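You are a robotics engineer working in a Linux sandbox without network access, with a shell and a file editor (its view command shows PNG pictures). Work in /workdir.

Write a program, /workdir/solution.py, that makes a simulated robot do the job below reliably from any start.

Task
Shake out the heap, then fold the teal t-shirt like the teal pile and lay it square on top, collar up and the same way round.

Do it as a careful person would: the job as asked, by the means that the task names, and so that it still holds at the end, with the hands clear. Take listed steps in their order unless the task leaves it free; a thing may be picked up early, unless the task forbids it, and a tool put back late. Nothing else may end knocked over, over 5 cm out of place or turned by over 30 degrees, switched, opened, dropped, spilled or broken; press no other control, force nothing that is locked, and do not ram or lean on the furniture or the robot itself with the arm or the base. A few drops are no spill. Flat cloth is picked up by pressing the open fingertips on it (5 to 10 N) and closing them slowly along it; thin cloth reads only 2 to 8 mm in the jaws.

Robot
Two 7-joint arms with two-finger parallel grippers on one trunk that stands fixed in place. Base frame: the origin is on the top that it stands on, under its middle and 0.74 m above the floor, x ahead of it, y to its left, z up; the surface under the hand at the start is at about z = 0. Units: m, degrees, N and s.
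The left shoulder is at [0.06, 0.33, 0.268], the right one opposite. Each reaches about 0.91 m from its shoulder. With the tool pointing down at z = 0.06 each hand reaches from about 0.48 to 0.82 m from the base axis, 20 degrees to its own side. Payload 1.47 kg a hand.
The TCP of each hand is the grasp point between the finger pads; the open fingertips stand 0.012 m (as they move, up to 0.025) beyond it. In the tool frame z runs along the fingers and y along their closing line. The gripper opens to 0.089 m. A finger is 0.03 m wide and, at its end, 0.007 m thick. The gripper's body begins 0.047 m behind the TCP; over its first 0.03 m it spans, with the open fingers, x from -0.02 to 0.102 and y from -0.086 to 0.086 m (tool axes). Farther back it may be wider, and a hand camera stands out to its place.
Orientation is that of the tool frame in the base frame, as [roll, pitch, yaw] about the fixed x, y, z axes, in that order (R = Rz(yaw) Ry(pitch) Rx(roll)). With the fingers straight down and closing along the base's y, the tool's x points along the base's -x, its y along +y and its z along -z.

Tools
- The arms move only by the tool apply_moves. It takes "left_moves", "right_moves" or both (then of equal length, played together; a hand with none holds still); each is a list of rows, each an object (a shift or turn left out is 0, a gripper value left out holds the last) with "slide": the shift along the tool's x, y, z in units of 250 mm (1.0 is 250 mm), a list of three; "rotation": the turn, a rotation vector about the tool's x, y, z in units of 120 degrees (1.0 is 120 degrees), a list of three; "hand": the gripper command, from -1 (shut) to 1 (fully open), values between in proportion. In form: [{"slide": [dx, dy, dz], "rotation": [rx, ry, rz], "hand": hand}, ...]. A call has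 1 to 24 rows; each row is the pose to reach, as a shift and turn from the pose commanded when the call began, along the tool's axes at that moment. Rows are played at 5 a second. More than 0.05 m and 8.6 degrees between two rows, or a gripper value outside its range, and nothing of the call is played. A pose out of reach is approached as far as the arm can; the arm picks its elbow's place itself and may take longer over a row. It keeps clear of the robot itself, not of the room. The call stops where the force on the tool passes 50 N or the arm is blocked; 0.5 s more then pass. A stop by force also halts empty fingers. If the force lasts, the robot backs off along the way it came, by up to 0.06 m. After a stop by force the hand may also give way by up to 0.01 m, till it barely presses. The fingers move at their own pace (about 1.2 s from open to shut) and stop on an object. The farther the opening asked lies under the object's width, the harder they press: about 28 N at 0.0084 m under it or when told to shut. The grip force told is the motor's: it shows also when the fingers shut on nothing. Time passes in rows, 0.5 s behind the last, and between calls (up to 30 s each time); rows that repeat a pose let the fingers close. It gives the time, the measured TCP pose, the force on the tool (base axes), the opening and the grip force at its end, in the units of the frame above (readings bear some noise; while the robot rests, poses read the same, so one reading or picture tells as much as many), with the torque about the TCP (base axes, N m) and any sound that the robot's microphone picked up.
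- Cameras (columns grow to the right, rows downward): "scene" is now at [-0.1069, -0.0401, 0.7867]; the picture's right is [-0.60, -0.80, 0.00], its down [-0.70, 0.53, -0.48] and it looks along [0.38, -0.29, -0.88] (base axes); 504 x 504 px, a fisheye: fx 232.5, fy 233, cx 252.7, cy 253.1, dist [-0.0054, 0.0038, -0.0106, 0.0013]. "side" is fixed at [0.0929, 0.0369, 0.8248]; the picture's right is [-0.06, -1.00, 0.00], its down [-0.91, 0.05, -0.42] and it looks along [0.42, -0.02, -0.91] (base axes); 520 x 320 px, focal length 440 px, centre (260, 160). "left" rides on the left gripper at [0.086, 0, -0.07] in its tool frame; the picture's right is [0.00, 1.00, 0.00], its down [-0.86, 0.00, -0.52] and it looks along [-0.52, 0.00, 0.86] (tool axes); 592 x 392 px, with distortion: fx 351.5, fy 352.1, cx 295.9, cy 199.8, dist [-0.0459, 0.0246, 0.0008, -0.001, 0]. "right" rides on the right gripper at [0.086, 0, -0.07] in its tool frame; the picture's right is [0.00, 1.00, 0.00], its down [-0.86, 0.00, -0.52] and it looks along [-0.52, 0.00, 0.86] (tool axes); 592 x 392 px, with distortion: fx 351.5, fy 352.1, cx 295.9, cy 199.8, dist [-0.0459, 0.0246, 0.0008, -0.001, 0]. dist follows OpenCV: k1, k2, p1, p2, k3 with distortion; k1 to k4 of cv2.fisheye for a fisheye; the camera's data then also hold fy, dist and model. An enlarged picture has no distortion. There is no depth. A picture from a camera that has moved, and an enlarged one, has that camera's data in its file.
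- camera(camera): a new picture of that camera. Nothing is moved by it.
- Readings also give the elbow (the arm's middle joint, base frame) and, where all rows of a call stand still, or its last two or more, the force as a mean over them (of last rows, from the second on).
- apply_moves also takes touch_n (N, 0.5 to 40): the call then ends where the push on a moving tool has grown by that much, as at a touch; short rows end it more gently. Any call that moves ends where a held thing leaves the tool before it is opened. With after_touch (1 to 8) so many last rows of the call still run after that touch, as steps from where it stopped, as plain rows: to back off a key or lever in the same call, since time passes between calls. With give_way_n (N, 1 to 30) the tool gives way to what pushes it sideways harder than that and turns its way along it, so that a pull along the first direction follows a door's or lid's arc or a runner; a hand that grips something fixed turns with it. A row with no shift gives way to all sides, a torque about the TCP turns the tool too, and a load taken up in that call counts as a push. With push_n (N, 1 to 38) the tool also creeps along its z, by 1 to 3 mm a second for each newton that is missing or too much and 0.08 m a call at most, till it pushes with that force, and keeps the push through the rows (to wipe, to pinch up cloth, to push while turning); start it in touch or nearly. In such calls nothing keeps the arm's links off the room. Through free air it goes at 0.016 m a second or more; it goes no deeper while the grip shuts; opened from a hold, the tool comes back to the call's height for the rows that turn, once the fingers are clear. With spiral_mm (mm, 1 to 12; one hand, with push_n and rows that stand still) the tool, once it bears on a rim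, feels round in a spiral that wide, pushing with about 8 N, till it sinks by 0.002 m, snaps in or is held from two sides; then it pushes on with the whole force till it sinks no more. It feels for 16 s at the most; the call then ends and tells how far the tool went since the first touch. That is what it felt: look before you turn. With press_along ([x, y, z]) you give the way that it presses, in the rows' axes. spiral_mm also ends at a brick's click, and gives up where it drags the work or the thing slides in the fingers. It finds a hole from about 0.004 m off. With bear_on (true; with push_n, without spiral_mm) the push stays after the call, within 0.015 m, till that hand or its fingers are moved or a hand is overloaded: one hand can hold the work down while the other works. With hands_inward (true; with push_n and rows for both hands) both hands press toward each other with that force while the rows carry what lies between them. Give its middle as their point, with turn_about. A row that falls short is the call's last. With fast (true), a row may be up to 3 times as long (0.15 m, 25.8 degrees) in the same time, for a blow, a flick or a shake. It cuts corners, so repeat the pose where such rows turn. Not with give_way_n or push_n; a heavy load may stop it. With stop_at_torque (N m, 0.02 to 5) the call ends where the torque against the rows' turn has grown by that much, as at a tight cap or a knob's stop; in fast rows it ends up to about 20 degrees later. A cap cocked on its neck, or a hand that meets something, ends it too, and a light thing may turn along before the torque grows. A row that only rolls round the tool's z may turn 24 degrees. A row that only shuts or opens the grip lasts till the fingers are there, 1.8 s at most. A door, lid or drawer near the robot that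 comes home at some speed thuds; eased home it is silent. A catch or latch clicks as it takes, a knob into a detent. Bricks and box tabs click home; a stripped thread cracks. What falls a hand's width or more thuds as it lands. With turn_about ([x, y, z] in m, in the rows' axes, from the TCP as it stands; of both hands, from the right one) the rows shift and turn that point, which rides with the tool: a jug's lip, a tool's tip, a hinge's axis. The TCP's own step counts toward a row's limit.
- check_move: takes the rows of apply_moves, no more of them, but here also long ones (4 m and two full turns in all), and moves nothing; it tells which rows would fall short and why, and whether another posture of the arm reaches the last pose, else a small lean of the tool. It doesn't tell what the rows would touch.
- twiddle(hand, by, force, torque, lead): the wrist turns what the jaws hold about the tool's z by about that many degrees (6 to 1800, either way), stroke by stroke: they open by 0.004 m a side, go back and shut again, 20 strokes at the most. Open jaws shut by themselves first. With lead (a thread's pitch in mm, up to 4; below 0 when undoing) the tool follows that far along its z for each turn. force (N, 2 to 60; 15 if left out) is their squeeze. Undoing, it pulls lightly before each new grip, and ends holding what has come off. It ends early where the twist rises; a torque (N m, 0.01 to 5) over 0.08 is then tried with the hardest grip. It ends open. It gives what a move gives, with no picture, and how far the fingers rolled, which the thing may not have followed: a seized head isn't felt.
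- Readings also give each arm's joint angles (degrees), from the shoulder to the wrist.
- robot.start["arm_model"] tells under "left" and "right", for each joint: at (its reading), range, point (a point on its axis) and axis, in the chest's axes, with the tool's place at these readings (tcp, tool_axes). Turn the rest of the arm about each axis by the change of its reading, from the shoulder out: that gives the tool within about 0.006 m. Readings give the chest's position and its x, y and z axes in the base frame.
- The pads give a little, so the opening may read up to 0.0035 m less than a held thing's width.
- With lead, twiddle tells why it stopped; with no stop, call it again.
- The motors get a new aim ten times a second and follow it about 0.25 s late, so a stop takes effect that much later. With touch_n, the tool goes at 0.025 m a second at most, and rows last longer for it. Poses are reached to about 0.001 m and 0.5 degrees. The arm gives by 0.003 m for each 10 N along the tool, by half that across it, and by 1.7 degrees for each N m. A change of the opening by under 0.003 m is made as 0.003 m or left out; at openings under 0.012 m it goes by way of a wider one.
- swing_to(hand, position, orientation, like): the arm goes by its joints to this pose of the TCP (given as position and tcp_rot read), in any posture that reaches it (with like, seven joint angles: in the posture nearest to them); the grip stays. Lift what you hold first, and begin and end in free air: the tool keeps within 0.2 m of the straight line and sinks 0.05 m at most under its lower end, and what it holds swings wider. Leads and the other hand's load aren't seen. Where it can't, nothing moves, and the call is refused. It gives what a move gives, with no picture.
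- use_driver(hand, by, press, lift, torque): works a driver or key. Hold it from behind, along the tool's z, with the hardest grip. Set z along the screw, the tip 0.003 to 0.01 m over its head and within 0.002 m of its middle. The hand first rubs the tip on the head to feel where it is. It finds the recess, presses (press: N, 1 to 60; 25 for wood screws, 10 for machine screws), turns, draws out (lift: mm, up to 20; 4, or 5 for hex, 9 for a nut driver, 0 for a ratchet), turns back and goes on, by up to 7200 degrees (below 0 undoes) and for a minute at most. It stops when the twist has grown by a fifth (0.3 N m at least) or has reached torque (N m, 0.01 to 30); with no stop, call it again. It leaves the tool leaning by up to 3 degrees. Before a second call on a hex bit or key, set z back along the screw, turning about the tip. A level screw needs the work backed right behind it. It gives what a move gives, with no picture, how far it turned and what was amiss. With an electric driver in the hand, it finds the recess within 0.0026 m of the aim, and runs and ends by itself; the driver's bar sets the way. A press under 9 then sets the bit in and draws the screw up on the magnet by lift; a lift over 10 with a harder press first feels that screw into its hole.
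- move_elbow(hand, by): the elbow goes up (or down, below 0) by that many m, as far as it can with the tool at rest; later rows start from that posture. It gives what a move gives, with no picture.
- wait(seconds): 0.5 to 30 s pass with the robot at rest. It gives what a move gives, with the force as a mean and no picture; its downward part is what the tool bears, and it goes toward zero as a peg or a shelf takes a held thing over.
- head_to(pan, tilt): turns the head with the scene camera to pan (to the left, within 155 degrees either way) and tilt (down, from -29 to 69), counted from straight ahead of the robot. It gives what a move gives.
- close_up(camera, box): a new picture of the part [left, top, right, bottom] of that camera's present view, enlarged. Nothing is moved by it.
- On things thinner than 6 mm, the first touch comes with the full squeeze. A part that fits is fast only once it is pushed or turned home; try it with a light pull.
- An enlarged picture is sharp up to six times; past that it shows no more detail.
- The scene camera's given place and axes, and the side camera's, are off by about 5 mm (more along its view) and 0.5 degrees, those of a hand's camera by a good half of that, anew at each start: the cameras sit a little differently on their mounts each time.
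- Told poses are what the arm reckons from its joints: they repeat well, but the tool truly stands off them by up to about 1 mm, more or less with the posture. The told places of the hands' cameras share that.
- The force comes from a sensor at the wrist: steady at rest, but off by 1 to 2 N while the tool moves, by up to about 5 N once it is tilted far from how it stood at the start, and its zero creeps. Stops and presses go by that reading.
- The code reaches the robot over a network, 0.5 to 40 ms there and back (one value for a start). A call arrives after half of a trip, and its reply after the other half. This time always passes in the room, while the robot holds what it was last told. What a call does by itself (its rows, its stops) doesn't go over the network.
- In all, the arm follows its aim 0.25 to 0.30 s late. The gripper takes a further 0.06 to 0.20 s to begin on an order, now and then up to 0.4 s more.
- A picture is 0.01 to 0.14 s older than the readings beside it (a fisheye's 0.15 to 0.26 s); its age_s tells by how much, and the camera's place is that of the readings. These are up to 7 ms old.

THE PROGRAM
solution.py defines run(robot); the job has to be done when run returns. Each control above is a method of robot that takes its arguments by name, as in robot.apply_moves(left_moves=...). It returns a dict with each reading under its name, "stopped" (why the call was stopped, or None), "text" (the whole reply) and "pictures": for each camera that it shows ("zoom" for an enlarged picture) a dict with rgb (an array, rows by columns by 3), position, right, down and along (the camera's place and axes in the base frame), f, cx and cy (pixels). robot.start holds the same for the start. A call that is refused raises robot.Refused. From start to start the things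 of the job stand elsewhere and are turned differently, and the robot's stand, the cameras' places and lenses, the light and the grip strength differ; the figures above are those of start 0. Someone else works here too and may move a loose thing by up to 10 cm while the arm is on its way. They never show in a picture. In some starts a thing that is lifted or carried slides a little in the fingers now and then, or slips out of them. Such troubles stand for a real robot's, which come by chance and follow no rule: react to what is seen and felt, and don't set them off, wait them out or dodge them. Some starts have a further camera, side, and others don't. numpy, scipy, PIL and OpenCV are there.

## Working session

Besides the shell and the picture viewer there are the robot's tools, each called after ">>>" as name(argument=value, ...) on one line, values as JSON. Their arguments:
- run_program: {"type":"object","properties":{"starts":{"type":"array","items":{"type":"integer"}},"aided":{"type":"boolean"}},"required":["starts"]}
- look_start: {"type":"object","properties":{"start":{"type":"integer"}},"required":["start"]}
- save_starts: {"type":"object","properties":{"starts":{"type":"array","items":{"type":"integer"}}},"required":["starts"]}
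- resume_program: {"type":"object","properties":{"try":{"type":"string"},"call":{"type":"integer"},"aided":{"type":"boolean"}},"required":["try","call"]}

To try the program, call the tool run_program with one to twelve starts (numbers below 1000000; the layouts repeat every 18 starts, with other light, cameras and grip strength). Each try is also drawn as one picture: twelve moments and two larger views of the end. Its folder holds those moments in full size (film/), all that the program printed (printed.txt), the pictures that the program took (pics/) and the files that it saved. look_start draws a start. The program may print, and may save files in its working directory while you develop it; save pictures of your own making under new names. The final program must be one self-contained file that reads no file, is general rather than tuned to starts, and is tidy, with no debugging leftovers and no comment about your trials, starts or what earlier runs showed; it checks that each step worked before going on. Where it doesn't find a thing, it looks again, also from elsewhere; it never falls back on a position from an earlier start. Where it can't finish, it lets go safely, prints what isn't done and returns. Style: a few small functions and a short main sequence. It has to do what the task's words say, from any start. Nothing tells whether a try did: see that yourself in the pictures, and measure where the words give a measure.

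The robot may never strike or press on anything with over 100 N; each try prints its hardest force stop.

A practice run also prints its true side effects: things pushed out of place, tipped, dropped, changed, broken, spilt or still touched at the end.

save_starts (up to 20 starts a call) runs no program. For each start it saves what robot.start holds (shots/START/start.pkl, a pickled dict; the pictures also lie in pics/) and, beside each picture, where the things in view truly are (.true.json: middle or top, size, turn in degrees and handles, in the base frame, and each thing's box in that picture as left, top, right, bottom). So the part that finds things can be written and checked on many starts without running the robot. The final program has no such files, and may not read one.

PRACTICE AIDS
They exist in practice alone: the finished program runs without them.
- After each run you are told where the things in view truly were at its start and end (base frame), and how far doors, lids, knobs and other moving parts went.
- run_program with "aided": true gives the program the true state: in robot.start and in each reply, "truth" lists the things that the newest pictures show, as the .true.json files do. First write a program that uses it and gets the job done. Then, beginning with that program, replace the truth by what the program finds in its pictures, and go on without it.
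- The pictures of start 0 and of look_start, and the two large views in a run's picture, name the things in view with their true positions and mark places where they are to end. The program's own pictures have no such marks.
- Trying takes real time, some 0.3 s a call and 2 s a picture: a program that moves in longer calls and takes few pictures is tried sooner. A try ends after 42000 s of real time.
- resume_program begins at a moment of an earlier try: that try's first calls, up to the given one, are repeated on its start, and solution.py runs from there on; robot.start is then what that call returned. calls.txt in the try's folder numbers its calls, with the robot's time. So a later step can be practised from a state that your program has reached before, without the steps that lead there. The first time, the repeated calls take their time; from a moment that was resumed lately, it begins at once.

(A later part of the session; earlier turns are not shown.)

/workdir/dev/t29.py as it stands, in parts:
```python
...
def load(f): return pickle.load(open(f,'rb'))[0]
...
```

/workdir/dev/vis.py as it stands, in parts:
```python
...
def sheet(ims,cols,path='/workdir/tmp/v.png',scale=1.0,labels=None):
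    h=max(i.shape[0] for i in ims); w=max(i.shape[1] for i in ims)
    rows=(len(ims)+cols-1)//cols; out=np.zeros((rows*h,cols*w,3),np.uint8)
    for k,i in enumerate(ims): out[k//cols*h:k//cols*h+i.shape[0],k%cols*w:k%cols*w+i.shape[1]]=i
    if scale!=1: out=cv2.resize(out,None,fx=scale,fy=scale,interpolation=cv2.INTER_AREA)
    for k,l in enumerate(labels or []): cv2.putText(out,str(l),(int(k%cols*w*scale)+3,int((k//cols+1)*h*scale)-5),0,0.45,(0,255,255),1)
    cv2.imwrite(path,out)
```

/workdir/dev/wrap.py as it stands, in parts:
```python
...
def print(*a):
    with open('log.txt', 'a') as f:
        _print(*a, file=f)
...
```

>>> run_program(starts=[500016,500017,500018,500019,500020,500021,500022,500024,500028,500029,500030,500031])

```text
start 500016: the program ran to its end; ended at 172 s after 99 calls; force stops 0; side effects: none; picture: runs/033_start500016/film.png
truly, at the start (base frame, m): teal t-shirt middle [0.459, -0.073, 0.032], its own corners (two of the hem, then the upper outer ends) [[0.455, 0.006, 0.001], [0.464, -0.066, 0.001], [0.361, -0.123, 0.001], [0.536, -0.018, 0.001]], the middle of its top edge [0.437, -0.157, 0.005], 20% lying open; folded teal t-shirt middle [0.31, 0.172, 0.031], turned -89.0 degrees; folded teal t-shirt middle [0.309, 0.175, 0.01], turned -92.0 degrees; laundry tray middle [0.608, 0.236, 0.03], turned -94.0 degrees; storm peg middle [0.36, 0.37, 0.008], turned -82.0 degrees; storm peg middle [0.42, 0.37, 0.008], turned -100.0 degrees; peg tin middle [0.25, 0.37, 0.02], turned -90.0 degrees
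truly, at the end (base frame, m): teal t-shirt middle [0.298, 0.175, 0.055], its own corners (two of the hem, then the upper outer ends) [[0.383, 0.26, 0.048], [0.356, 0.134, 0.06], [0.36, 0.161, 0.056], [0.354, 0.192, 0.052]], the middle of its top edge [0.416, 0.158, 0.043], 30% lying open; folded orange shorts middle [0.329, -0.624, 0.024], turned -89.0 degrees; storm peg middle [0.36, 0.37, 0.008], turned -82.0 degrees; folded orange shorts middle [0.309, -0.627, 0.008], turned -91.0 degrees; peg tin middle [0.25, 0.37, 0.02], turned -90.0 degrees; storm peg middle [0.42, 0.37, 0.008], turned -100.0 degrees; folded teal t-shirt middle [0.31, 0.172, 0.031], turned -89.0 degrees; folded teal t-shirt middle [0.309, 0.175, 0.01], turned -92.0 degrees; orange shorts middle [0.613, -0.6, 0.038], its own corners (two of the hem, then the upper outer ends) [[0.568, -0.589, 0.005], [0.577, -0.719, 0.005], [0.681, -0.718, 0.01], [0.707, -0.57, 0.006]], the middle of its top edge [0.634, -0.675, 0.005], 18% lying open; laundry tray middle [0.62, -0.62, 0.03], turned -90.0 degrees; laundry tray middle [0.608, 0.236, 0.03], turned -94.0 degrees
The shirt lies folded on the pile.

start 500017: the program ran to its end; ended at 163 s after 97 calls; force stops 0; side effects: none; picture: runs/033_start500017/film.png
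truly, at the start (base frame, m): teal t-shirt middle [0.459, -0.073, 0.032], its own corners (two of the hem, then the upper outer ends) [[0.455, 0.006, 0.001], [0.464, -0.066, 0.001], [0.361, -0.123, 0.001], [0.536, -0.018, 0.001]], the middle of its top edge [0.437, -0.157, 0.005], 20% lying open; folded teal t-shirt middle [0.302, 0.146, 0.031], turned -94.0 degrees; folded teal t-shirt middle [0.3, 0.145, 0.01], turned -96.0 degrees; laundry tray middle [0.602, 0.236, 0.03], turned -96.0 degrees; storm peg middle [0.36, 0.37, 0.008], turned -82.0 degrees; storm peg middle [0.42, 0.37, 0.008], turned -100.0 degrees
truly, at the end (base frame, m): teal t-shirt middle [0.303, 0.146, 0.055], its own corners (two of the hem, then the upper outer ends) [[0.384, 0.192, 0.047], [0.373, 0.076, 0.047], [0.375, 0.119, 0.053], [0.372, 0.163, 0.049]], the middle of its top edge [0.417, 0.141, 0.036], 29% lying open; folded orange shorts middle [0.329, -0.624, 0.024], turned -89.0 degrees; folded orange shorts middle [0.309, -0.627, 0.008], turned -91.0 degrees; storm peg middle [0.36, 0.37, 0.008], turned -82.0 degrees; peg tin middle [0.25, 0.37, 0.02], turned -90.0 degrees; storm peg middle [0.42, 0.37, 0.008], turned -100.0 degrees; folded teal t-shirt middle [0.302, 0.146, 0.031], turned -94.0 degrees; orange shorts middle [0.613, -0.6, 0.038], its own corners (two of the hem, then the upper outer ends) [[0.568, -0.589, 0.005], [0.577, -0.719, 0.005], [0.681, -0.718, 0.01], [0.707, -0.57, 0.006]], the middle of its top edge [0.634, -0.675, 0.005], 18% lying open; folded teal t-shirt middle [0.3, 0.145, 0.01], turned -96.0 degrees; laundry tray middle [0.62, -0.62, 0.03], turned -90.0 degrees; laundry tray middle [0.602, 0.236, 0.03], turned -96.0 degrees
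The shirt lies folded on the pile.

start 500018: the program ran to its end; ended at 172 s after 98 calls; force stops 0; side effects: none; picture: runs/033_start500018/film.png
truly, at the start (base frame, m): teal t-shirt middle [0.441, -0.067, 0.032], its own corners (two of the hem, then the upper outer ends) [[0.445, -0.146, 0.001], [0.436, -0.074, 0.001], [0.539, -0.018, 0.001], [0.364, -0.122, 0.001]], the middle of its top edge [0.463, 0.017, 0.005], 21% lying open; folded teal t-shirt middle [0.322, 0.145, 0.031], turned -83.0 degrees; folded teal t-shirt middle [0.322, 0.152, 0.01], turned -86.0 degrees; laundry tray middle [0.605, 0.221, 0.03], turned -89.0 degrees; storm peg middle [0.36, 0.37, 0.008], turned -82.0 degrees; storm peg middle [0.42, 0.37, 0.008], turned -100.0 degrees; peg tin middle [0.25, 0.37, 0.02], turned -90.0 degrees
truly, at the end (base frame, m): teal t-shirt middle [0.315, 0.142, 0.056], its own corners (two of the hem, then the upper outer ends) [[0.386, 0.216, 0.046], [0.393, 0.064, 0.064], [0.375, 0.119, 0.057], [0.349, 0.144, 0.054]], the middle of its top edge [0.433, 0.16, 0.042], 29% lying open; folded orange shorts middle [0.329, -0.624, 0.024], turned -89.0 degrees; storm peg middle [0.36, 0.37, 0.008], turned -82.0 degrees; folded orange shorts middle [0.309, -0.627, 0.008], turned -91.0 degrees; peg tin middle [0.25, 0.37, 0.02], turned -90.0 degrees; storm peg middle [0.42, 0.37, 0.008], turned -100.0 degrees; folded teal t-shirt middle [0.322, 0.145, 0.031], turned -83.0 degrees; orange shorts middle [0.613, -0.6, 0.038], its own corners (two of the hem, then the upper outer ends) [[0.568, -0.589, 0.005], [0.577, -0.719, 0.005], [0.681, -0.718, 0.01], [0.707, -0.57, 0.006]], the middle of its top edge [0.634,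 -0.675, 0.005], 18% lying open; folded teal t-shirt middle [0.322, 0.152, 0.01], turned -86.0 degrees; laundry tray middle [0.62, -0.62, 0.03], turned -90.0 degrees; laundry tray middle [0.605, 0.221, 0.03], turned -89.0 degrees
The shirt lies folded on the pile.

start 500019: the program ran to its end; ended at 174 s after 98 calls; force stops 0; side effects: none; picture: runs/033_start500019/film.png
truly, at the start (base frame, m): teal t-shirt middle [0.441, -0.067, 0.032], its own corners (two of the hem, then the upper outer ends) [[0.445, -0.146, 0.001], [0.436, -0.074, 0.001], [0.539, -0.018, 0.001], [0.364, -0.122, 0.001]], the middle of its top edge [0.463, 0.017, 0.005], 21% lying open; folded teal t-shirt middle [0.347, 0.146, 0.031], turned -87.0 degrees; folded teal t-shirt middle [0.347, 0.151, 0.01], turned -89.0 degrees; laundry tray middle [0.611, 0.251, 0.03], turned -89.0 degrees; storm peg middle [0.36, 0.37, 0.008], turned -82.0 degrees; storm peg middle [0.42, 0.37, 0.008], turned -100.0 degrees; peg tin middle [0.25, 0.37, 0.02], turned -90.0 degrees
truly, at the end (base frame, m): teal t-shirt middle [0.335, 0.147, 0.057], its own corners (two of the hem, then the upper outer ends) [[0.397, 0.194, 0.058], [0.388, 0.094, 0.057], [0.39, 0.13, 0.054], [0.396, 0.176, 0.05]], the middle of its top edge [0.451, 0.146, 0.043], 28% lying open; folded orange shorts middle [0.329, -0.624, 0.024], turned -89.0 degrees; folded orange shorts middle [0.309, -0.627, 0.008], turned -91.0 degrees; storm peg middle [0.36, 0.37, 0.008], turned -82.0 degrees; peg tin middle [0.25, 0.37, 0.02], turned -90.0 degrees; storm peg middle [0.42, 0.37, 0.008], turned -100.0 degrees; folded teal t-shirt middle [0.347, 0.146, 0.031], turned -87.0 degrees; orange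 shorts middle [0.613, -0.6, 0.038], its own corners (two of the hem, then the upper outer ends) [[0.568, -0.589, 0.005], [0.577, -0.719, 0.005], [0.681, -0.718, 0.01], [0.707, -0.57, 0.006]], the middle of its top edge [0.634, -0.675, 0.005], 18% lying open; folded teal t-shirt middle [0.347, 0.151, 0.01], turned -89.0 degrees; laundry tray middle [0.62, -0.62, 0.03], turned -90.0 degrees; laundry tray middle [0.611, 0.251, 0.03], turned -89.0 degrees
The shirt lies folded on the pile.

start 500020: the program ran to its end; ended at 174 s after 97 calls; force stops 0; side effects: none; picture: runs/033_start500020/film.png
truly, at the start (base frame, m): teal t-shirt middle [0.459, -0.073, 0.032], its own corners (two of the hem, then the upper outer ends) [[0.455, 0.006, 0.001], [0.464, -0.066, 0.001], [0.361, -0.123, 0.001], [0.536, -0.018, 0.001]], the middle of its top edge [0.437, -0.157, 0.005], 20% lying open; folded teal t-shirt middle [0.295, 0.157, 0.031], turned -89.0 degrees; folded teal t-shirt middle [0.294, 0.16, 0.01], turned -92.0 degrees; laundry tray middle [0.595, 0.228, 0.03], turned -93.0 degrees; storm peg middle [0.36, 0.37, 0.008], turned -82.0 degrees; storm peg middle [0.42, 0.37, 0.008], turned -100.0 degrees; peg tin middle [0.25, 0.37, 0.02], turned -90.0 degrees
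truly, at the end (base frame, m): teal t-shirt middle [0.287, 0.157, 0.054], its own corners (two of the hem, then the upper outer ends) [[0.363, 0.202, 0.051], [0.37, 0.11, 0.047], [0.342, 0.136, 0.057], [0.33, 0.186, 0.05]], the middle of its top edge [0.403, 0.149, 0.043], 29% lying open; folded orange shorts middle [0.329, -0.624, 0.024], turned -89.0 degrees; storm peg middle [0.36, 0.37, 0.008], turned -82.0 degrees; folded orange shorts middle [0.309, -0.627, 0.008], turned -91.0 degrees; peg tin middle [0.25, 0.37, 0.02], turned -90.0 degrees; storm peg middle [0.42, 0.37, 0.008], turned -100.0 degrees; folded teal t-shirt middle [0.295, 0.157, 0.031], turned -89.0 degrees; folded teal t-shirt middle [0.294, 0.16, 0.01], turned -92.0 degrees; orange shorts middle [0.613, -0.6, 0.038], its own corners (two of the hem, then the upper outer ends) [[0.568, -0.589, 0.005], [0.577, -0.719, 0.005], [0.681, -0.718, 0.01], [0.707, -0.57, 0.006]], the middle of its top edge [0.634, -0.675, 0.005], 18% lying open; laundry tray middle [0.62, -0.62, 0.03], turned -90.0 degrees; laundry tray middle [0.595, 0.228, 0.03], turned -93.0 degrees
The shirt lies folded on the pile.

start 500021: the program ran to its end; ended at 170 s after 97 calls; force stops 0; side effects: none; picture: runs/033_start500021/film.png
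truly, at the start (base frame, m): teal t-shirt middle [0.459, -0.073, 0.032], its own corners (two of the hem, then the upper outer ends) [[0.455, 0.006, 0.001], [0.464, -0.066, 0.001], [0.361, -0.123, 0.001], [0.536, -0.018, 0.001]], the middle of its top edge [0.437, -0.157, 0.005], 20% lying open; folded teal t-shirt middle [0.3, 0.167, 0.031], turned -104.0 degrees; folded teal t-shirt middle [0.298, 0.169, 0.01], turned -106.0 degrees; laundry tray middle [0.599, 0.244, 0.03], turned -91.0 degrees; storm peg middle [0.36, 0.37, 0.008], turned -82.0 degrees; storm peg middle [0.42, 0.37, 0.008], turned -100.0 degrees
truly, at the end (base frame, m): teal t-shirt middle [0.293, 0.171, 0.055], its own corners (two of the hem, then the upper outer ends) [[0.388, 0.184, 0.048], [0.356, 0.128, 0.055], [0.333, 0.134, 0.059], [0.36, 0.165, 0.047]], the middle of its top edge [0.404, 0.145, 0.043], 28% lying open; folded orange shorts middle [0.329, -0.624, 0.024], turned -89.0 degrees; storm peg middle [0.36, 0.37, 0.008], turned -82.0 degrees; folded orange shorts middle [0.309, -0.627, 0.008], turned -91.0 degrees; peg tin middle [0.25, 0.37, 0.02], turned -90.0 degrees; storm peg middle [0.42, 0.37, 0.008], turned -100.0 degrees; folded teal t-shirt middle [0.3, 0.167, 0.031], turned -104.0 degrees; folded teal t-shirt middle [0.298, 0.169, 0.01], turned -106.0 degrees; orange shorts middle [0.613, -0.6, 0.038], its own corners (two of the hem, then the upper outer ends) [[0.568, -0.589, 0.005], [0.577, -0.719, 0.005], [0.681, -0.718, 0.01], [0.707, -0.57, 0.006]], the middle of its top edge [0.634, -0.675, 0.005], 18% lying open; laundry tray middle [0.62, -0.62, 0.03], turned -90.0 degrees; laundry tray middle [0.599, 0.244, 0.03], turned -91.0 degrees
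The shirt lies folded on the pile.

start 500022: the program ran to its end; ended at 162 s after 98 calls; force stops 0; side effects: none; picture: runs/033_start500022/film.png
truly, at the start (base frame, m): teal t-shirt middle [0.441, -0.067, 0.032], its own corners (two of the hem, then the upper outer ends) [[0.445, -0.146, 0.001], [0.436, -0.074, 0.001], [0.539, -0.018, 0.001], [0.364, -0.122, 0.001]], the middle of its top edge [0.463, 0.017, 0.005], 21% lying open; folded teal t-shirt middle [0.304, 0.184, 0.031], turned -110.0 degrees; folded teal t-shirt middle [0.303, 0.19, 0.01], turned -113.0 degrees; folded orange shorts middle [0.329, -0.624, 0.024], turned -89.0 degrees; folded orange shorts middle [0.309, -0.627, 0.008], turned -91.0 degrees; orange shorts middle [0.613, -0.6, 0.038], its own corners (two of the hem, then the upper outer ends) [[0.568, -0.589, 0.005], [0.577, -0.719, 0.005], [0.681, -0.718, 0.01], [0.707, -0.57, 0.006]], the middle of its top edge [0.634, -0.675, 0.005], 18% lying open; storm peg middle [0.36, 0.37, 0.008], turned -82.0 degrees; laundry tray middle [0.619, 0.245, 0.03], turned -90.0 degrees; storm peg middle [0.42, 0.37, 0.008], turned -100.0 degrees
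truly, at the end (base frame, m): teal t-shirt middle [0.302, 0.186, 0.057], its own corners (two of the hem, then the upper outer ends) [[0.386, 0.188, 0.048], [0.347, 0.13, 0.051], [0.335, 0.149, 0.055], [0.324, 0.193, 0.056]], the middle of its top edge [0.407, 0.147, 0.043], 27% lying open; folded orange shorts middle [0.329, -0.624, 0.024], turned -89.0 degrees; storm peg middle [0.36, 0.37, 0.008], turned -82.0 degrees; folded orange shorts middle [0.309, -0.627, 0.008], turned -91.0 degrees; peg tin middle [0.25, 0.37, 0.02], turned -90.0 degrees; storm peg middle [0.42, 0.37, 0.008], turned -100.0 degrees; folded teal t-shirt middle [0.304, 0.184, 0.031], turned -110.0 degrees; folded teal t-shirt middle [0.303, 0.19, 0.01], turned -113.0 degrees; orange shorts middle [0.613, -0.6, 0.038], its own corners (two of the hem, then the upper outer ends) [[0.568, -0.589, 0.005], [0.577, -0.719, 0.005], [0.681, -0.718, 0.01], [0.707, -0.57, 0.006]], the middle of its top edge [0.634, -0.675, 0.005], 18% lying open; laundry tray middle [0.62, -0.62, 0.03], turned -90.0 degrees; laundry tray middle [0.619, 0.245, 0.03], turned -90.0 degrees
The shirt lies folded on the pile.

start 500024: the program ran to its end; ended at 180 s after 99 calls; force stops 0; side effects: none; picture: runs/033_start500024/film.png
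truly, at the start (base frame, m): teal t-shirt middle [0.441, -0.067, 0.032], its own corners (two of the hem, then the upper outer ends) [[0.445, -0.146, 0.001], [0.436, -0.074, 0.001], [0.539, -0.018, 0.001], [0.364, -0.122, 0.001]], the middle of its top edge [0.463, 0.017, 0.005], 21% lying open; folded teal t-shirt middle [0.328, 0.176, 0.031], turned -85.0 degrees; folded teal t-shirt middle [0.328, 0.182, 0.01], turned -87.0 degrees; laundry tray middle [0.62, 0.26, 0.03], turned -90.0 degrees
truly, at the end (base frame, m): teal t-shirt middle [0.323, 0.174, 0.057], its own corners (two of the hem, then the upper outer ends) [[0.406, 0.225, 0.046], [0.379, 0.143, 0.064], [0.37, 0.162, 0.07], [0.374, 0.171, 0.049]], the middle of its top edge [0.44, 0.179, 0.043], 28% lying open; folded orange shorts middle [0.329, -0.624, 0.024], turned -89.0 degrees; folded orange shorts middle [0.309, -0.627, 0.008], turned -91.0 degrees; storm peg middle [0.36, 0.37, 0.008], turned -82.0 degrees; peg tin middle [0.25, 0.37, 0.02], turned -90.0 degrees; storm peg middle [0.42, 0.37, 0.008], turned -100.0 degrees; folded teal t-shirt middle [0.328, 0.176, 0.031], turned -85.0 degrees; folded teal t-shirt middle [0.328, 0.182, 0.01], turned -87.0 degrees; orange shorts middle [0.613, -0.6, 0.038], its own corners (two of the hem, then the upper outer ends) [[0.568, -0.589, 0.005], [0.577, -0.719, 0.005], [0.681, -0.718, 0.01], [0.707, -0.57, 0.006]], the middle of its top edge [0.634, -0.675, 0.005], 18% lying open; laundry tray middle [0.62, -0.62, 0.03], turned -90.0 degrees; laundry tray middle [0.62, 0.26, 0.03], turned -90.0 degrees
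The shirt lies folded on the pile.

start 500028: the program ran to its end; ended at 176 s after 101 calls; force stops 0; side effects: none; picture: runs/033_start500028/film.png
truly, at the start (base frame, m): teal t-shirt middle [0.391, -0.017, 0.032], its own corners (two of the hem, then the upper outer ends) [[0.395, -0.096, 0.001], [0.386, -0.024, 0.001], [0.489, 0.032, 0.001], [0.314, -0.072, 0.001]], the middle of its top edge [0.413, 0.067, 0.005], 21% lying open; folded teal t-shirt middle [0.293, 0.237, 0.031], turned -76.0 degrees; folded teal t-shirt middle [0.292, 0.246, 0.01], turned -78.0 degrees; laundry tray middle [0.57, 0.31, 0.03], turned -90.0 degrees; storm peg middle [0.37, 0.42, 0.008], turned -100.0 degrees; storm peg middle [0.31, 0.42, 0.008], turned -82.0 degrees
truly, at the end (base frame, m): teal t-shirt middle [0.275, 0.232, 0.058], its own corners (two of the hem, then the upper outer ends) [[0.34, 0.298, 0.048], [0.315, 0.217, 0.043], [0.321, 0.23, 0.051], [0.319, 0.27, 0.049]], the middle of its top edge [0.396, 0.247, 0.043], 28% lying open; folded orange shorts middle [0.279, -0.574, 0.024], turned -89.0 degrees; storm peg middle [0.31, 0.42, 0.008], turned -82.0 degrees; storm peg middle [0.37, 0.42, 0.008], turned -100.0 degrees; folded orange shorts middle [0.259, -0.577, 0.008], turned -91.0 degrees; peg tin middle [0.2, 0.42, 0.02], turned -90.0 degrees; folded teal t-shirt middle [0.293, 0.237, 0.031], turned -76.0 degrees; folded teal t-shirt middle [0.292, 0.246, 0.01], turned -78.0 degrees; orange shorts middle [0.563, -0.55, 0.038], its own corners (two of the hem, then the upper outer ends) [[0.518, -0.539, 0.005], [0.527, -0.669, 0.005], [0.631, -0.668, 0.01], [0.657, -0.52, 0.006]], the middle of its top edge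 [0.584, -0.625, 0.005], 18% lying open; laundry tray middle [0.57, -0.57, 0.03], turned -90.0 degrees; laundry tray middle [0.57, 0.31, 0.03], turned -90.0 degrees
Not done: the shirt is on the pile, but it sticks out by 2.1 cm

start 500029: the program ran to its end; ended at 362 s after 215 calls; force stops 2, the hardest at 50 N; side effects: none; picture: runs/033_start500029/film.png
truly, at the start (base frame, m): teal t-shirt middle [0.441, 0.033, 0.032], its own corners (two of the hem, then the upper outer ends) [[0.445, -0.046, 0.001], [0.436, 0.026, 0.001], [0.539, 0.082, 0.001], [0.364, -0.022, 0.001]], the middle of its top edge [0.463, 0.117, 0.005], 21% lying open; folded teal t-shirt middle [0.284, 0.28, 0.031], turned -94.0 degrees; folded teal t-shirt middle [0.283, 0.279, 0.01], turned -97.0 degrees; laundry tray middle [0.6, 0.337, 0.03], turned -88.0 degrees; storm peg middle [0.42, 0.47, 0.008], turned -100.0 degrees; storm peg middle [0.36, 0.47, 0.008], turned -82.0 degrees; peg tin middle [0.25, 0.47, 0.02], turned -90.0 degrees
truly, at the end (base frame, m): teal t-shirt middle [0.277, 0.282, 0.055], its own corners (two of the hem, then the upper outer ends) [[0.368, 0.315, 0.046], [0.361, 0.233, 0.047], [0.322, 0.246, 0.059], [0.329, 0.281, 0.049]], the middle of its top edge [0.397, 0.282, 0.042], 28% lying open; folded orange shorts middle [0.329, -0.524, 0.024], turned -89.0 degrees; folded orange shorts middle [0.309, -0.527, 0.008], turned -91.0 degrees; storm peg middle [0.36, 0.47, 0.008], turned -82.0 degrees; peg tin middle [0.25, 0.47, 0.02], turned -90.0 degrees; folded teal t-shirt middle [0.284, 0.28, 0.031], turned -94.0 degrees; storm peg middle [0.42, 0.47, 0.008], turned -100.0 degrees; folded teal t-shirt middle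 [0.283, 0.279, 0.01], turned -97.0 degrees; orange shorts middle [0.627, -0.489, 0.037], its own corners (two of the hem, then the upper outer ends) [[0.582, -0.478, 0.005], [0.59, -0.61, 0.005], [0.695, -0.608, 0.01], [0.721, -0.46, 0.006]], the middle of its top edge [0.646, -0.565, 0.005], 18% lying open; laundry tray middle [0.6, 0.337, 0.03], turned -88.0 degrees; laundry tray middle [0.635, -0.508, 0.03], turned -91.0 degrees
Trying again: stopped in row 2 (right hand): the force on the tool passed its limit at 50 N (the readings are from after the stop); the commanded pose is now the measured one
Trying again: the cloth did not come between the fingers
Trying again: stopped in row 2 (right hand): the force on the tool passed its limit at 50 N (the readings are from after the stop); the commanded pose is now the measured one
The shirt lies folded on the pile.

start 500030: the program ran to its end; ended at 176 s after 99 calls; force stops 0; side effects: none; picture: runs/033_start500030/film.png
truly, at the start (base frame, m): teal t-shirt middle [0.441, -0.067, 0.032], its own corners (two of the hem, then the upper outer ends) [[0.445, -0.146, 0.001], [0.436, -0.074, 0.001], [0.539, -0.018, 0.001], [0.364, -0.122, 0.001]], the middle of its top edge [0.463, 0.017, 0.005], 21% lying open; folded teal t-shirt middle [0.302, 0.167, 0.031], turned -69.0 degrees; folded teal t-shirt middle [0.3, 0.171, 0.01], turned -71.0 degrees; storm peg middle [0.36, 0.37, 0.008], turned -82.0 degrees; storm peg middle [0.42, 0.37, 0.008], turned -100.0 degrees; laundry tray middle [0.603, 0.247, 0.03], turned -93.0 degrees; peg tin middle [0.25, 0.37, 0.02], turned -90.0 degrees
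truly, at the end (base frame, m): teal t-shirt middle [0.297, 0.163, 0.056], its own corners (two of the hem, then the upper outer ends) [[0.36, 0.229, 0.045], [0.401, 0.13, 0.046], [0.351, 0.149, 0.062], [0.351, 0.195, 0.048]], the middle of its top edge [0.404, 0.203, 0.043], 28% lying open; folded orange shorts middle [0.329, -0.624, 0.024], turned -89.0 degrees; storm peg middle [0.36, 0.37, 0.008], turned -82.0 degrees; folded orange shorts middle [0.31, -0.627, 0.008], turned -91.0 degrees; peg tin middle [0.25, 0.37, 0.02], turned -90.0 degrees; storm peg middle [0.42, 0.37, 0.008], turned -100.0 degrees; folded teal t-shirt middle [0.302, 0.167, 0.031], turned -69.0 degrees; folded teal t-shirt middle [0.3, 0.171, 0.01], turned -71.0 degrees; orange shorts middle [0.614, -0.599, 0.038], its own corners (two of the hem, then the upper outer ends) [[0.568, -0.589, 0.005], [0.577, -0.719, 0.005], [0.682, -0.717, 0.01], [0.707, -0.569, 0.006]], the middle of its top edge [0.634, -0.675, 0.005], 18% lying open; laundry tray middle [0.62, -0.62, 0.03], turned -90.0 degrees; laundry tray middle [0.603, 0.247, 0.03], turned -93.0 degrees
The shirt lies folded on the pile.

start 500031: the program ran to its end; ended at 173 s after 98 calls; force stops 0; side effects: none; picture: runs/033_start500031/film.png
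truly, at the start (base frame, m): teal t-shirt middle [0.441, -0.067, 0.032], its own corners (two of the hem, then the upper outer ends) [[0.445, -0.146, 0.001], [0.436, -0.074, 0.001], [0.539, -0.018, 0.001], [0.364, -0.122, 0.001]], the middle of its top edge [0.463, 0.017, 0.005], 21% lying open; folded teal t-shirt middle [0.326, 0.198, 0.031], turned -89.0 degrees; folded teal t-shirt middle [0.325, 0.201, 0.01], turned -92.0 degrees; laundry tray middle [0.593, 0.233, 0.03], turned -88.0 degrees; storm peg middle [0.36, 0.37, 0.008], turned -82.0 degrees; storm peg middle [0.42, 0.37, 0.008], turned -100.0 degrees; peg tin middle [0.25, 0.37, 0.02], turned -90.0 degrees
truly, at the end (base frame, m): teal t-shirt middle [0.324, 0.197, 0.056], its own corners (two of the hem, then the upper outer ends) [[0.417, 0.235, 0.051], [0.397, 0.146, 0.051], [0.382, 0.197, 0.051], [0.368, 0.2, 0.07]], the middle of its top edge [0.439, 0.199, 0.042], 28% lying open; folded orange shorts middle [0.329, -0.624, 0.024], turned -89.0 degrees; storm peg middle [0.36, 0.37, 0.008], turned -82.0 degrees; folded orange shorts middle [0.309, -0.627, 0.008], turned -91.0 degrees; peg tin middle [0.25, 0.37, 0.02], turned -90.0 degrees; storm peg middle [0.42, 0.37, 0.008], turned -100.0 degrees; folded teal t-shirt middle [0.326, 0.198, 0.031], turned -89.0 degrees; folded teal t-shirt middle [0.325, 0.201, 0.01], turned -92.0 degrees; orange shorts middle [0.613, -0.6, 0.038], its own corners (two of the hem, then the upper outer ends) [[0.568, -0.589, 0.005], [0.577, -0.719, 0.005], [0.681, -0.718, 0.01], [0.707, -0.57, 0.006]], the middle of its top edge [0.634, -0.675, 0.005], 18% lying open; laundry tray middle [0.62, -0.62, 0.03], turned -90.0 degrees; laundry tray middle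 [0.593, 0.233, 0.03], turned -88.0 degrees
The shirt lies folded on the pile.
```

```bash
cd /workdir; python dev/t20.py 033; cat runs/033_start500029/calls.txt | cut -c1-200 | head -150; ls runs/033_start500029/pics | tr '\n' ' '
```

```text
033_start500016 pile 213x177 u +116/-120 v far +107/-106 near +86/-85 box 233x212 turn -2.2 fill 0.84 print -7 -6
033_start500017 pile 214x175 u +127/-106 v far +92/-93 near +84/-79 box 232x184 turn +1.2 fill 0.90 print +11 +2
033_start500018 pile 212x177 u +121/-113 v far +97/-107 near +81/-81 box 231x204 turn +1.4 fill 0.84 print +2 +10
033_start500019 pile 218x179 u +119/-117 v far +98/-101 near +89/-83 box 234x202 turn -1.3 fill 0.85 print -3 -1
033_start500020 pile 215x177 u +121/-112 v far +96/-95 near +92/-80 box 233x191 turn +0.4 fill 0.88 print +3 -5
033_start500021 pile 213x176 u +119/-114 v far +96/-92 near +83/-81 box 231x188 turn +0.8 fill 0.88 print +0 +3
033_start500022 pile 215x177 u +121/-108 v far +93/-92 near +84/-80 box 228x184 turn +1.4 fill 0.89 print +8 +1
033_start500024 pile 214x181 u +122/-113 v far +92/-98 near +79/-86 box 231x189 turn -2.4 fill 0.90 print +3 -0
033_start500028 pile 219x181 u +119/-133 v far +85/-106 near +82/-85 box 248x191 turn -2.8 fill 0.87 print -5 -5
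033_start500029 pile 216x177 u +125/-115 v far +92/-91 near +82/-82 box 234x182 turn +3.7 fill 0.91 print +3 +2
033_start500030 pile 213x177 u +119/-112 v far +91/-99 near +81/-83 box 230x190 turn -1.1 fill 0.86 print +3 +2
033_start500031 pile 215x176 u +125/-113 v far +96/-92 near +79/-87 box 238x187 turn +2.3 fill 0.88 print +5 -4
1 2.4 s apply_moves
2 4.0 s apply_moves
3 4.0 s camera
4 4.0 s camera
5 5.4 s head_to
6 5.4 s close_up
7 5.5 s close_up
8 6.6 s apply_moves
9 6.7 s camera
10 8.0 s apply_moves
11 8.0 s camera
12 10.2 s apply_moves
13 10.2 s close_up
14 12.7 s swing_to
15 14.0 s apply_moves
16 14.0 s camera
17 16.0 s swing_to
18 17.9 s swing_to
19 19.6 s apply_moves
20 19.6 s camera
21 19.7 s camera
22 21.5 s apply_moves
23 22.5 s apply_moves
24 26.0 s apply_moves
25 27.3 s apply_moves
26 29.5 s apply_moves
27 32.5 s apply_moves
28 34.2 s apply_moves
29 34.2 s close_up
30 37.5 s apply_moves
31 40.5 s apply_moves
32 41.5 s apply_moves
33 44.1 s apply_moves
34 44.1 s close_up
35 46.1 s swing_to
36 47.5 s swing_to
37 50.0 s apply_moves
38 50.0 s camera
39 50.1 s camera
40 51.1 s apply_moves
41 53.5 s apply_moves
42 55.2 s apply_moves
43 56.5 s apply_moves
44 58.0 s apply_moves
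45 60.0 s apply_moves
46 60.9 s apply_moves
47 60.9 s close_up
48 62.4 s swing_to
49 63.5 s swing_to
50 64.9 s apply_moves
51 64.9 s camera
52 65.0 s camera
53 66.0 s apply_moves
54 67.5 s apply_moves
55 74.3 s apply_moves
56 75.2 s apply_moves
57 82.0 s apply_moves
58 83.0 s apply_moves
59 89.7 s apply_moves
60 90.9 s apply_moves
61 92.6 s apply_moves
62 95.0 s apply_moves
63 96.4 s apply_moves
64 98.1 s apply_moves
65 99.1 s apply_moves
66 99.1 s close_up
67 101.2 s swing_to
68 103.1 s swing_to
69 105.3 s apply_moves
70 105.3 s camera
71 105.3 s camera
72 106.4 s apply_moves
73 108.0 s apply_moves
74 109.7 s apply_moves
75 111.7 s apply_moves
76 113.0 s apply_moves
77 114.0 s apply_moves
78 114.9 s apply_moves
79 114.9 s close_up
80 117.7 s swing_to
81 119.5 s swing_to
82 122.0 s apply_moves
83 122.0 s camera
84 122.0 s camera
85 123.1 s apply_moves
86 124.2 s apply_moves
87 127.5 s apply_moves
88 129.5 s apply_moves
89 132.6 s apply_moves
90 134.7 s apply_moves
91 137.0 s apply_moves
92 137.0 s close_up
93 140.5 s apply_moves
94 144.2 s apply_moves
95 145.2 s apply_moves
96 147.9 s apply_moves
97 147.9 s close_up
98 149.8 s swing_to
99 152.0 s swing_to
100 154.1 s apply_moves
101 154.2 s camera
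102 154.2 s camera
103 155.4 s apply_moves
104 156.4 s apply_moves
105 163.1 s apply_moves
106 164.3 s apply_moves
107 166.7 s apply_moves
108 168.0 s apply_moves
109 169.6 s apply_moves
110 169.6 s close_up
111 173.1 s apply_moves
112 176.6 s apply_moves
113 178.1 s apply_moves
114 180.7 s apply_moves
115 180.7 s close_up
116 182.7 s swing_to
117 184.9 s swing_to
118 187.1 s apply_moves
119 187.1 s camera
120 187.1 s camera
121 188.1 s apply_moves
122 189.3 s apply_moves
123 192.7 s apply_moves
124 193.8 s apply_moves
125 196.0 s apply_moves
126 197.7 s apply_moves
127 199.4 s apply_moves
128 199.4 s close_up
129 202.7 s apply_moves
130 203.7 s apply_moves
131 205.2 s apply_moves
132 205.2 s close_up
133 207.6 s swing_to
134 208.7 s swing_to
135 210.9 s apply_moves
136 210.9 s camera
137 210.9 s camera
138 212.7 s apply_moves
139 213.7 s apply_moves
140 220.4 s apply_moves
141 222.4 s apply_moves
142 224.7 s apply_moves
143 226.4 s apply_moves
144 228.1 s apply_moves
145 228.2 s close_up
146 231.6 s apply_moves
147 234.6 s apply_moves
148 235.5 s apply_moves
149 237.5 s apply_moves
150 237.6 s close_up
000_left.json 000_left.png 000_right.json 000_right.png 000_scene.json 000_scene.png 000_side.json 000_side.png 003_left.json 003_left.png 004_right.json 004_right.png 007_zoom.json 007_zoom.png 008_zoom.json 008_zoom.png 010_left.json 010_left.png 012_left.json 012_left.png 014_zoom.json 014_zoom.png 018_left.json 018_left.png 023_left.json 023_left.png 024_right.json 024_right.png 034_zoom.json 034_zoom.png 040_zoom.json 040_zoom.png 045_left.json 045_left.png 046_right.json 046_right.png 056_zoom.json 056_zoom.png 060_left.json 060_left.png 061_right.json 061_right.png 080_zoom.json 080_zoom.png 085_left.json 085_left.png 086_right.json 086_right.png 096_zoom.json 096_zoom.png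 101_left.json 101_left.png 102_right.json 102_right.png 112_zoom.json 112_zoom.png 118_zoom.json 118_zoom.png 123_left.json 123_left.png 124_right.json 124_right.png 133_zoom.json 133_zoom.png 139_zoom.json 139_zoom.png 144_left.json 144_left.png 145_right.json 145_right.png 154_zoom.json 154_zoom.png 159_zoom.json 159_zoom.png 163_left.json 163_left.png 164_right.json 164_right.png 173_zoom.json 173_zoom.png 179_zoom.json 179_zoom.png 184_left.json 184_left.png 185_right.json 185_right.png 198_zoom.json 198_zoom.png 202_left.json 202_left.png 203_right.json 203_right.png 212_zoom.json 212_zoom.png 216_left.json 216_left.png 217_right.json 217_right.png 226_zoom.json 226_zoom.png 231_left.json 231_left.png 232_right.json 232_right.png 240_zoom.json 240_zoom.png 250_left.json 250_left.png 
```

View /workdir/tmp/v.png

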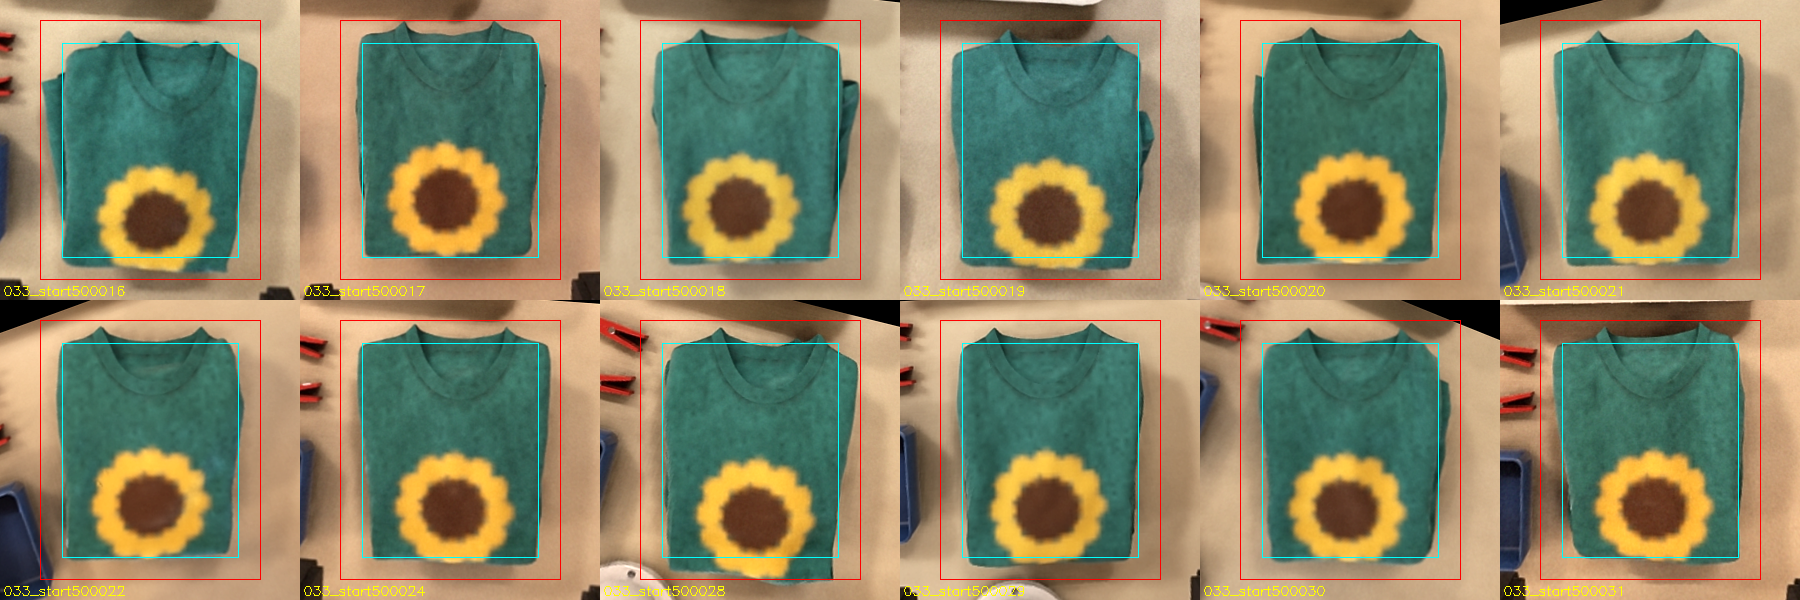

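View /workdir/runs/033_start500029/film.png

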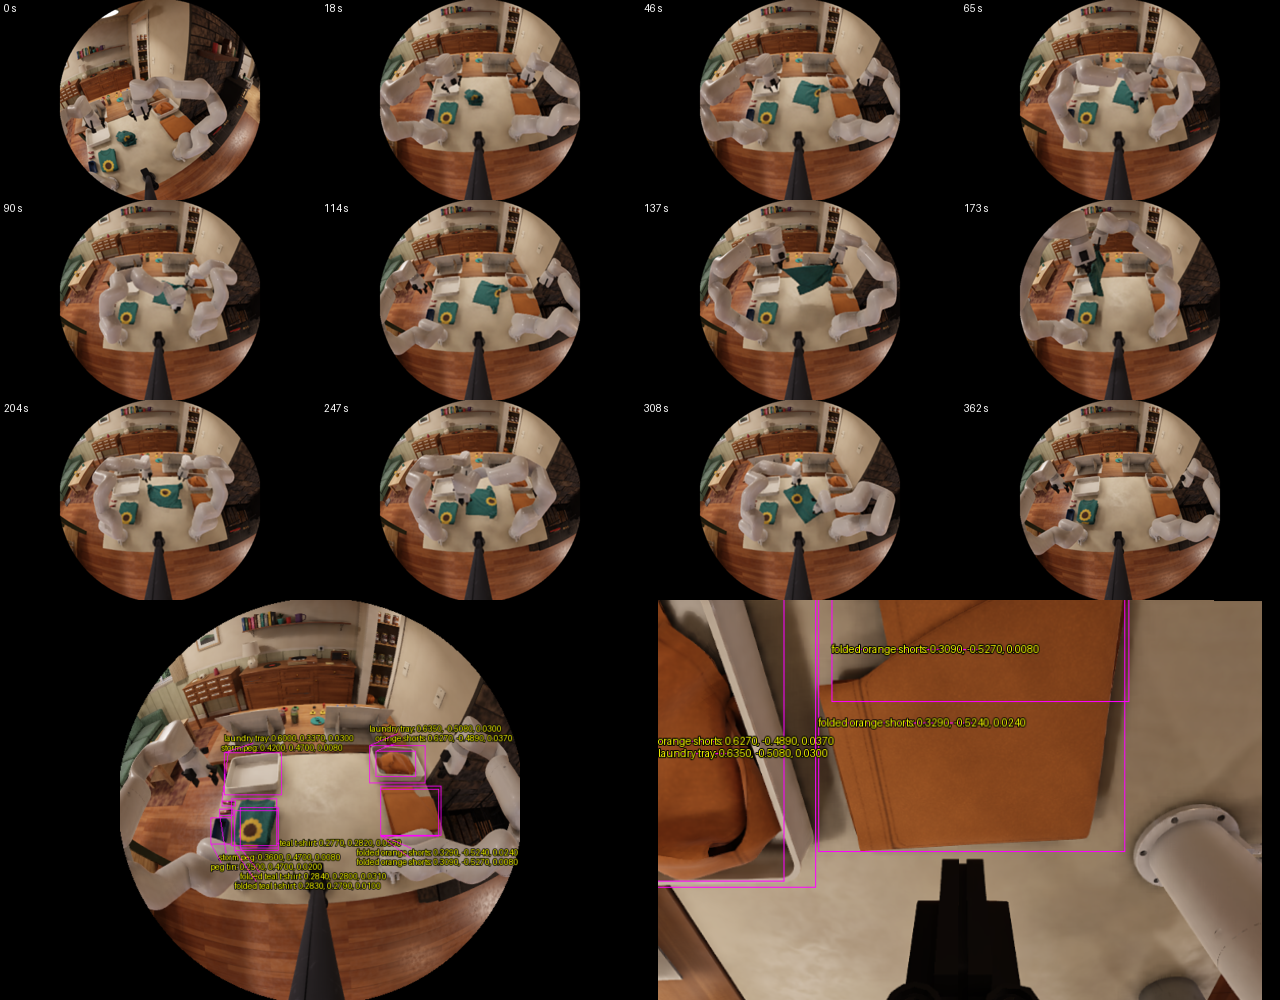

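```bash
cd /workdir && python - <<'E'
import glob,json,cv2,numpy as np,sys
sys.path.insert(0,'dev'); import vis
d='runs/033_start500029/pics/'
names=['018_left','034_zoom','040_zoom','045_left','046_right','056_zoom','060_left','061_right','080_zoom','085_left','086_right','096_zoom']
ims=[]
for n in names:
    im=cv2.imread(d+n+'.png'); j=json.load(open(d+n+'.json')); print(n,np.round(j['position'],3),np.round(j['along'],2),np.round(j['right'],2))
    s=min(460/im.shape[1],400/im.shape[0]); im=cv2.resize(im,None,fx=s,fy=s); ims.append(np.pad(im,((0,400-im.shape[0]),(0,460-im.shape[1]),(0,0))))
vis.sheet(ims,4,labels=names)
E
ls runs/033_start500029 runs/033_start500029/film
```

```text
018_left [0.436 0.033 0.481] [-0.16 -0.   -0.99] [ 0.01 -1.    0.  ]
034_zoom [-0.089 -0.004  0.791] [ 0.53 -0.03 -0.85] [-0.05 -1.    0.  ]
040_zoom [-0.089 -0.004  0.791] [ 0.53 -0.03 -0.85] [-0.05 -1.    0.  ]
045_left [ 0.734 -0.025  0.246] [-0.32 -0.35 -0.88] [ 0.52 -0.84  0.15]
046_right [ 0.484 -0.29   0.241] [ 0.38 -0.34 -0.86] [0.67 0.75 0.  ]
056_zoom [-0.089 -0.004  0.791] [ 0.53 -0.03 -0.85] [-0.05 -1.    0.  ]
060_left [ 0.369 -0.17   0.24 ] [-0.52  0.   -0.86] [-0. -1. -0.]
061_right [ 0.484 -0.287  0.242] [ 0.39 -0.34 -0.86] [0.66 0.75 0.  ]
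080_zoom [-0.089 -0.004  0.791] [ 0.53 -0.03 -0.85] [-0.05 -1.    0.  ]
085_left [ 0.362 -0.16   0.241] [-0.52 -0.   -0.86] [-0. -1.  0.]
086_right [ 0.49  -0.278  0.24 ] [ 0.39 -0.34 -0.85] [ 0.64  0.76 -0.01]
096_zoom [-0.089 -0.004  0.791] [ 0.53 -0.03 -0.85] [-0.05 -1.    0.  ]
runs/033_start500029:
calls.txt
film
film.png
pics
printed.txt
solution.py

runs/033_start500029/film:
00_0s.png
01_18s.png
02_46s.png
03_65s.png
04_90s.png
05_114s.png
06_137s.png
07_173s.png
08_204s.png
09_247s.png
10_308s.png
11_362s.png
```

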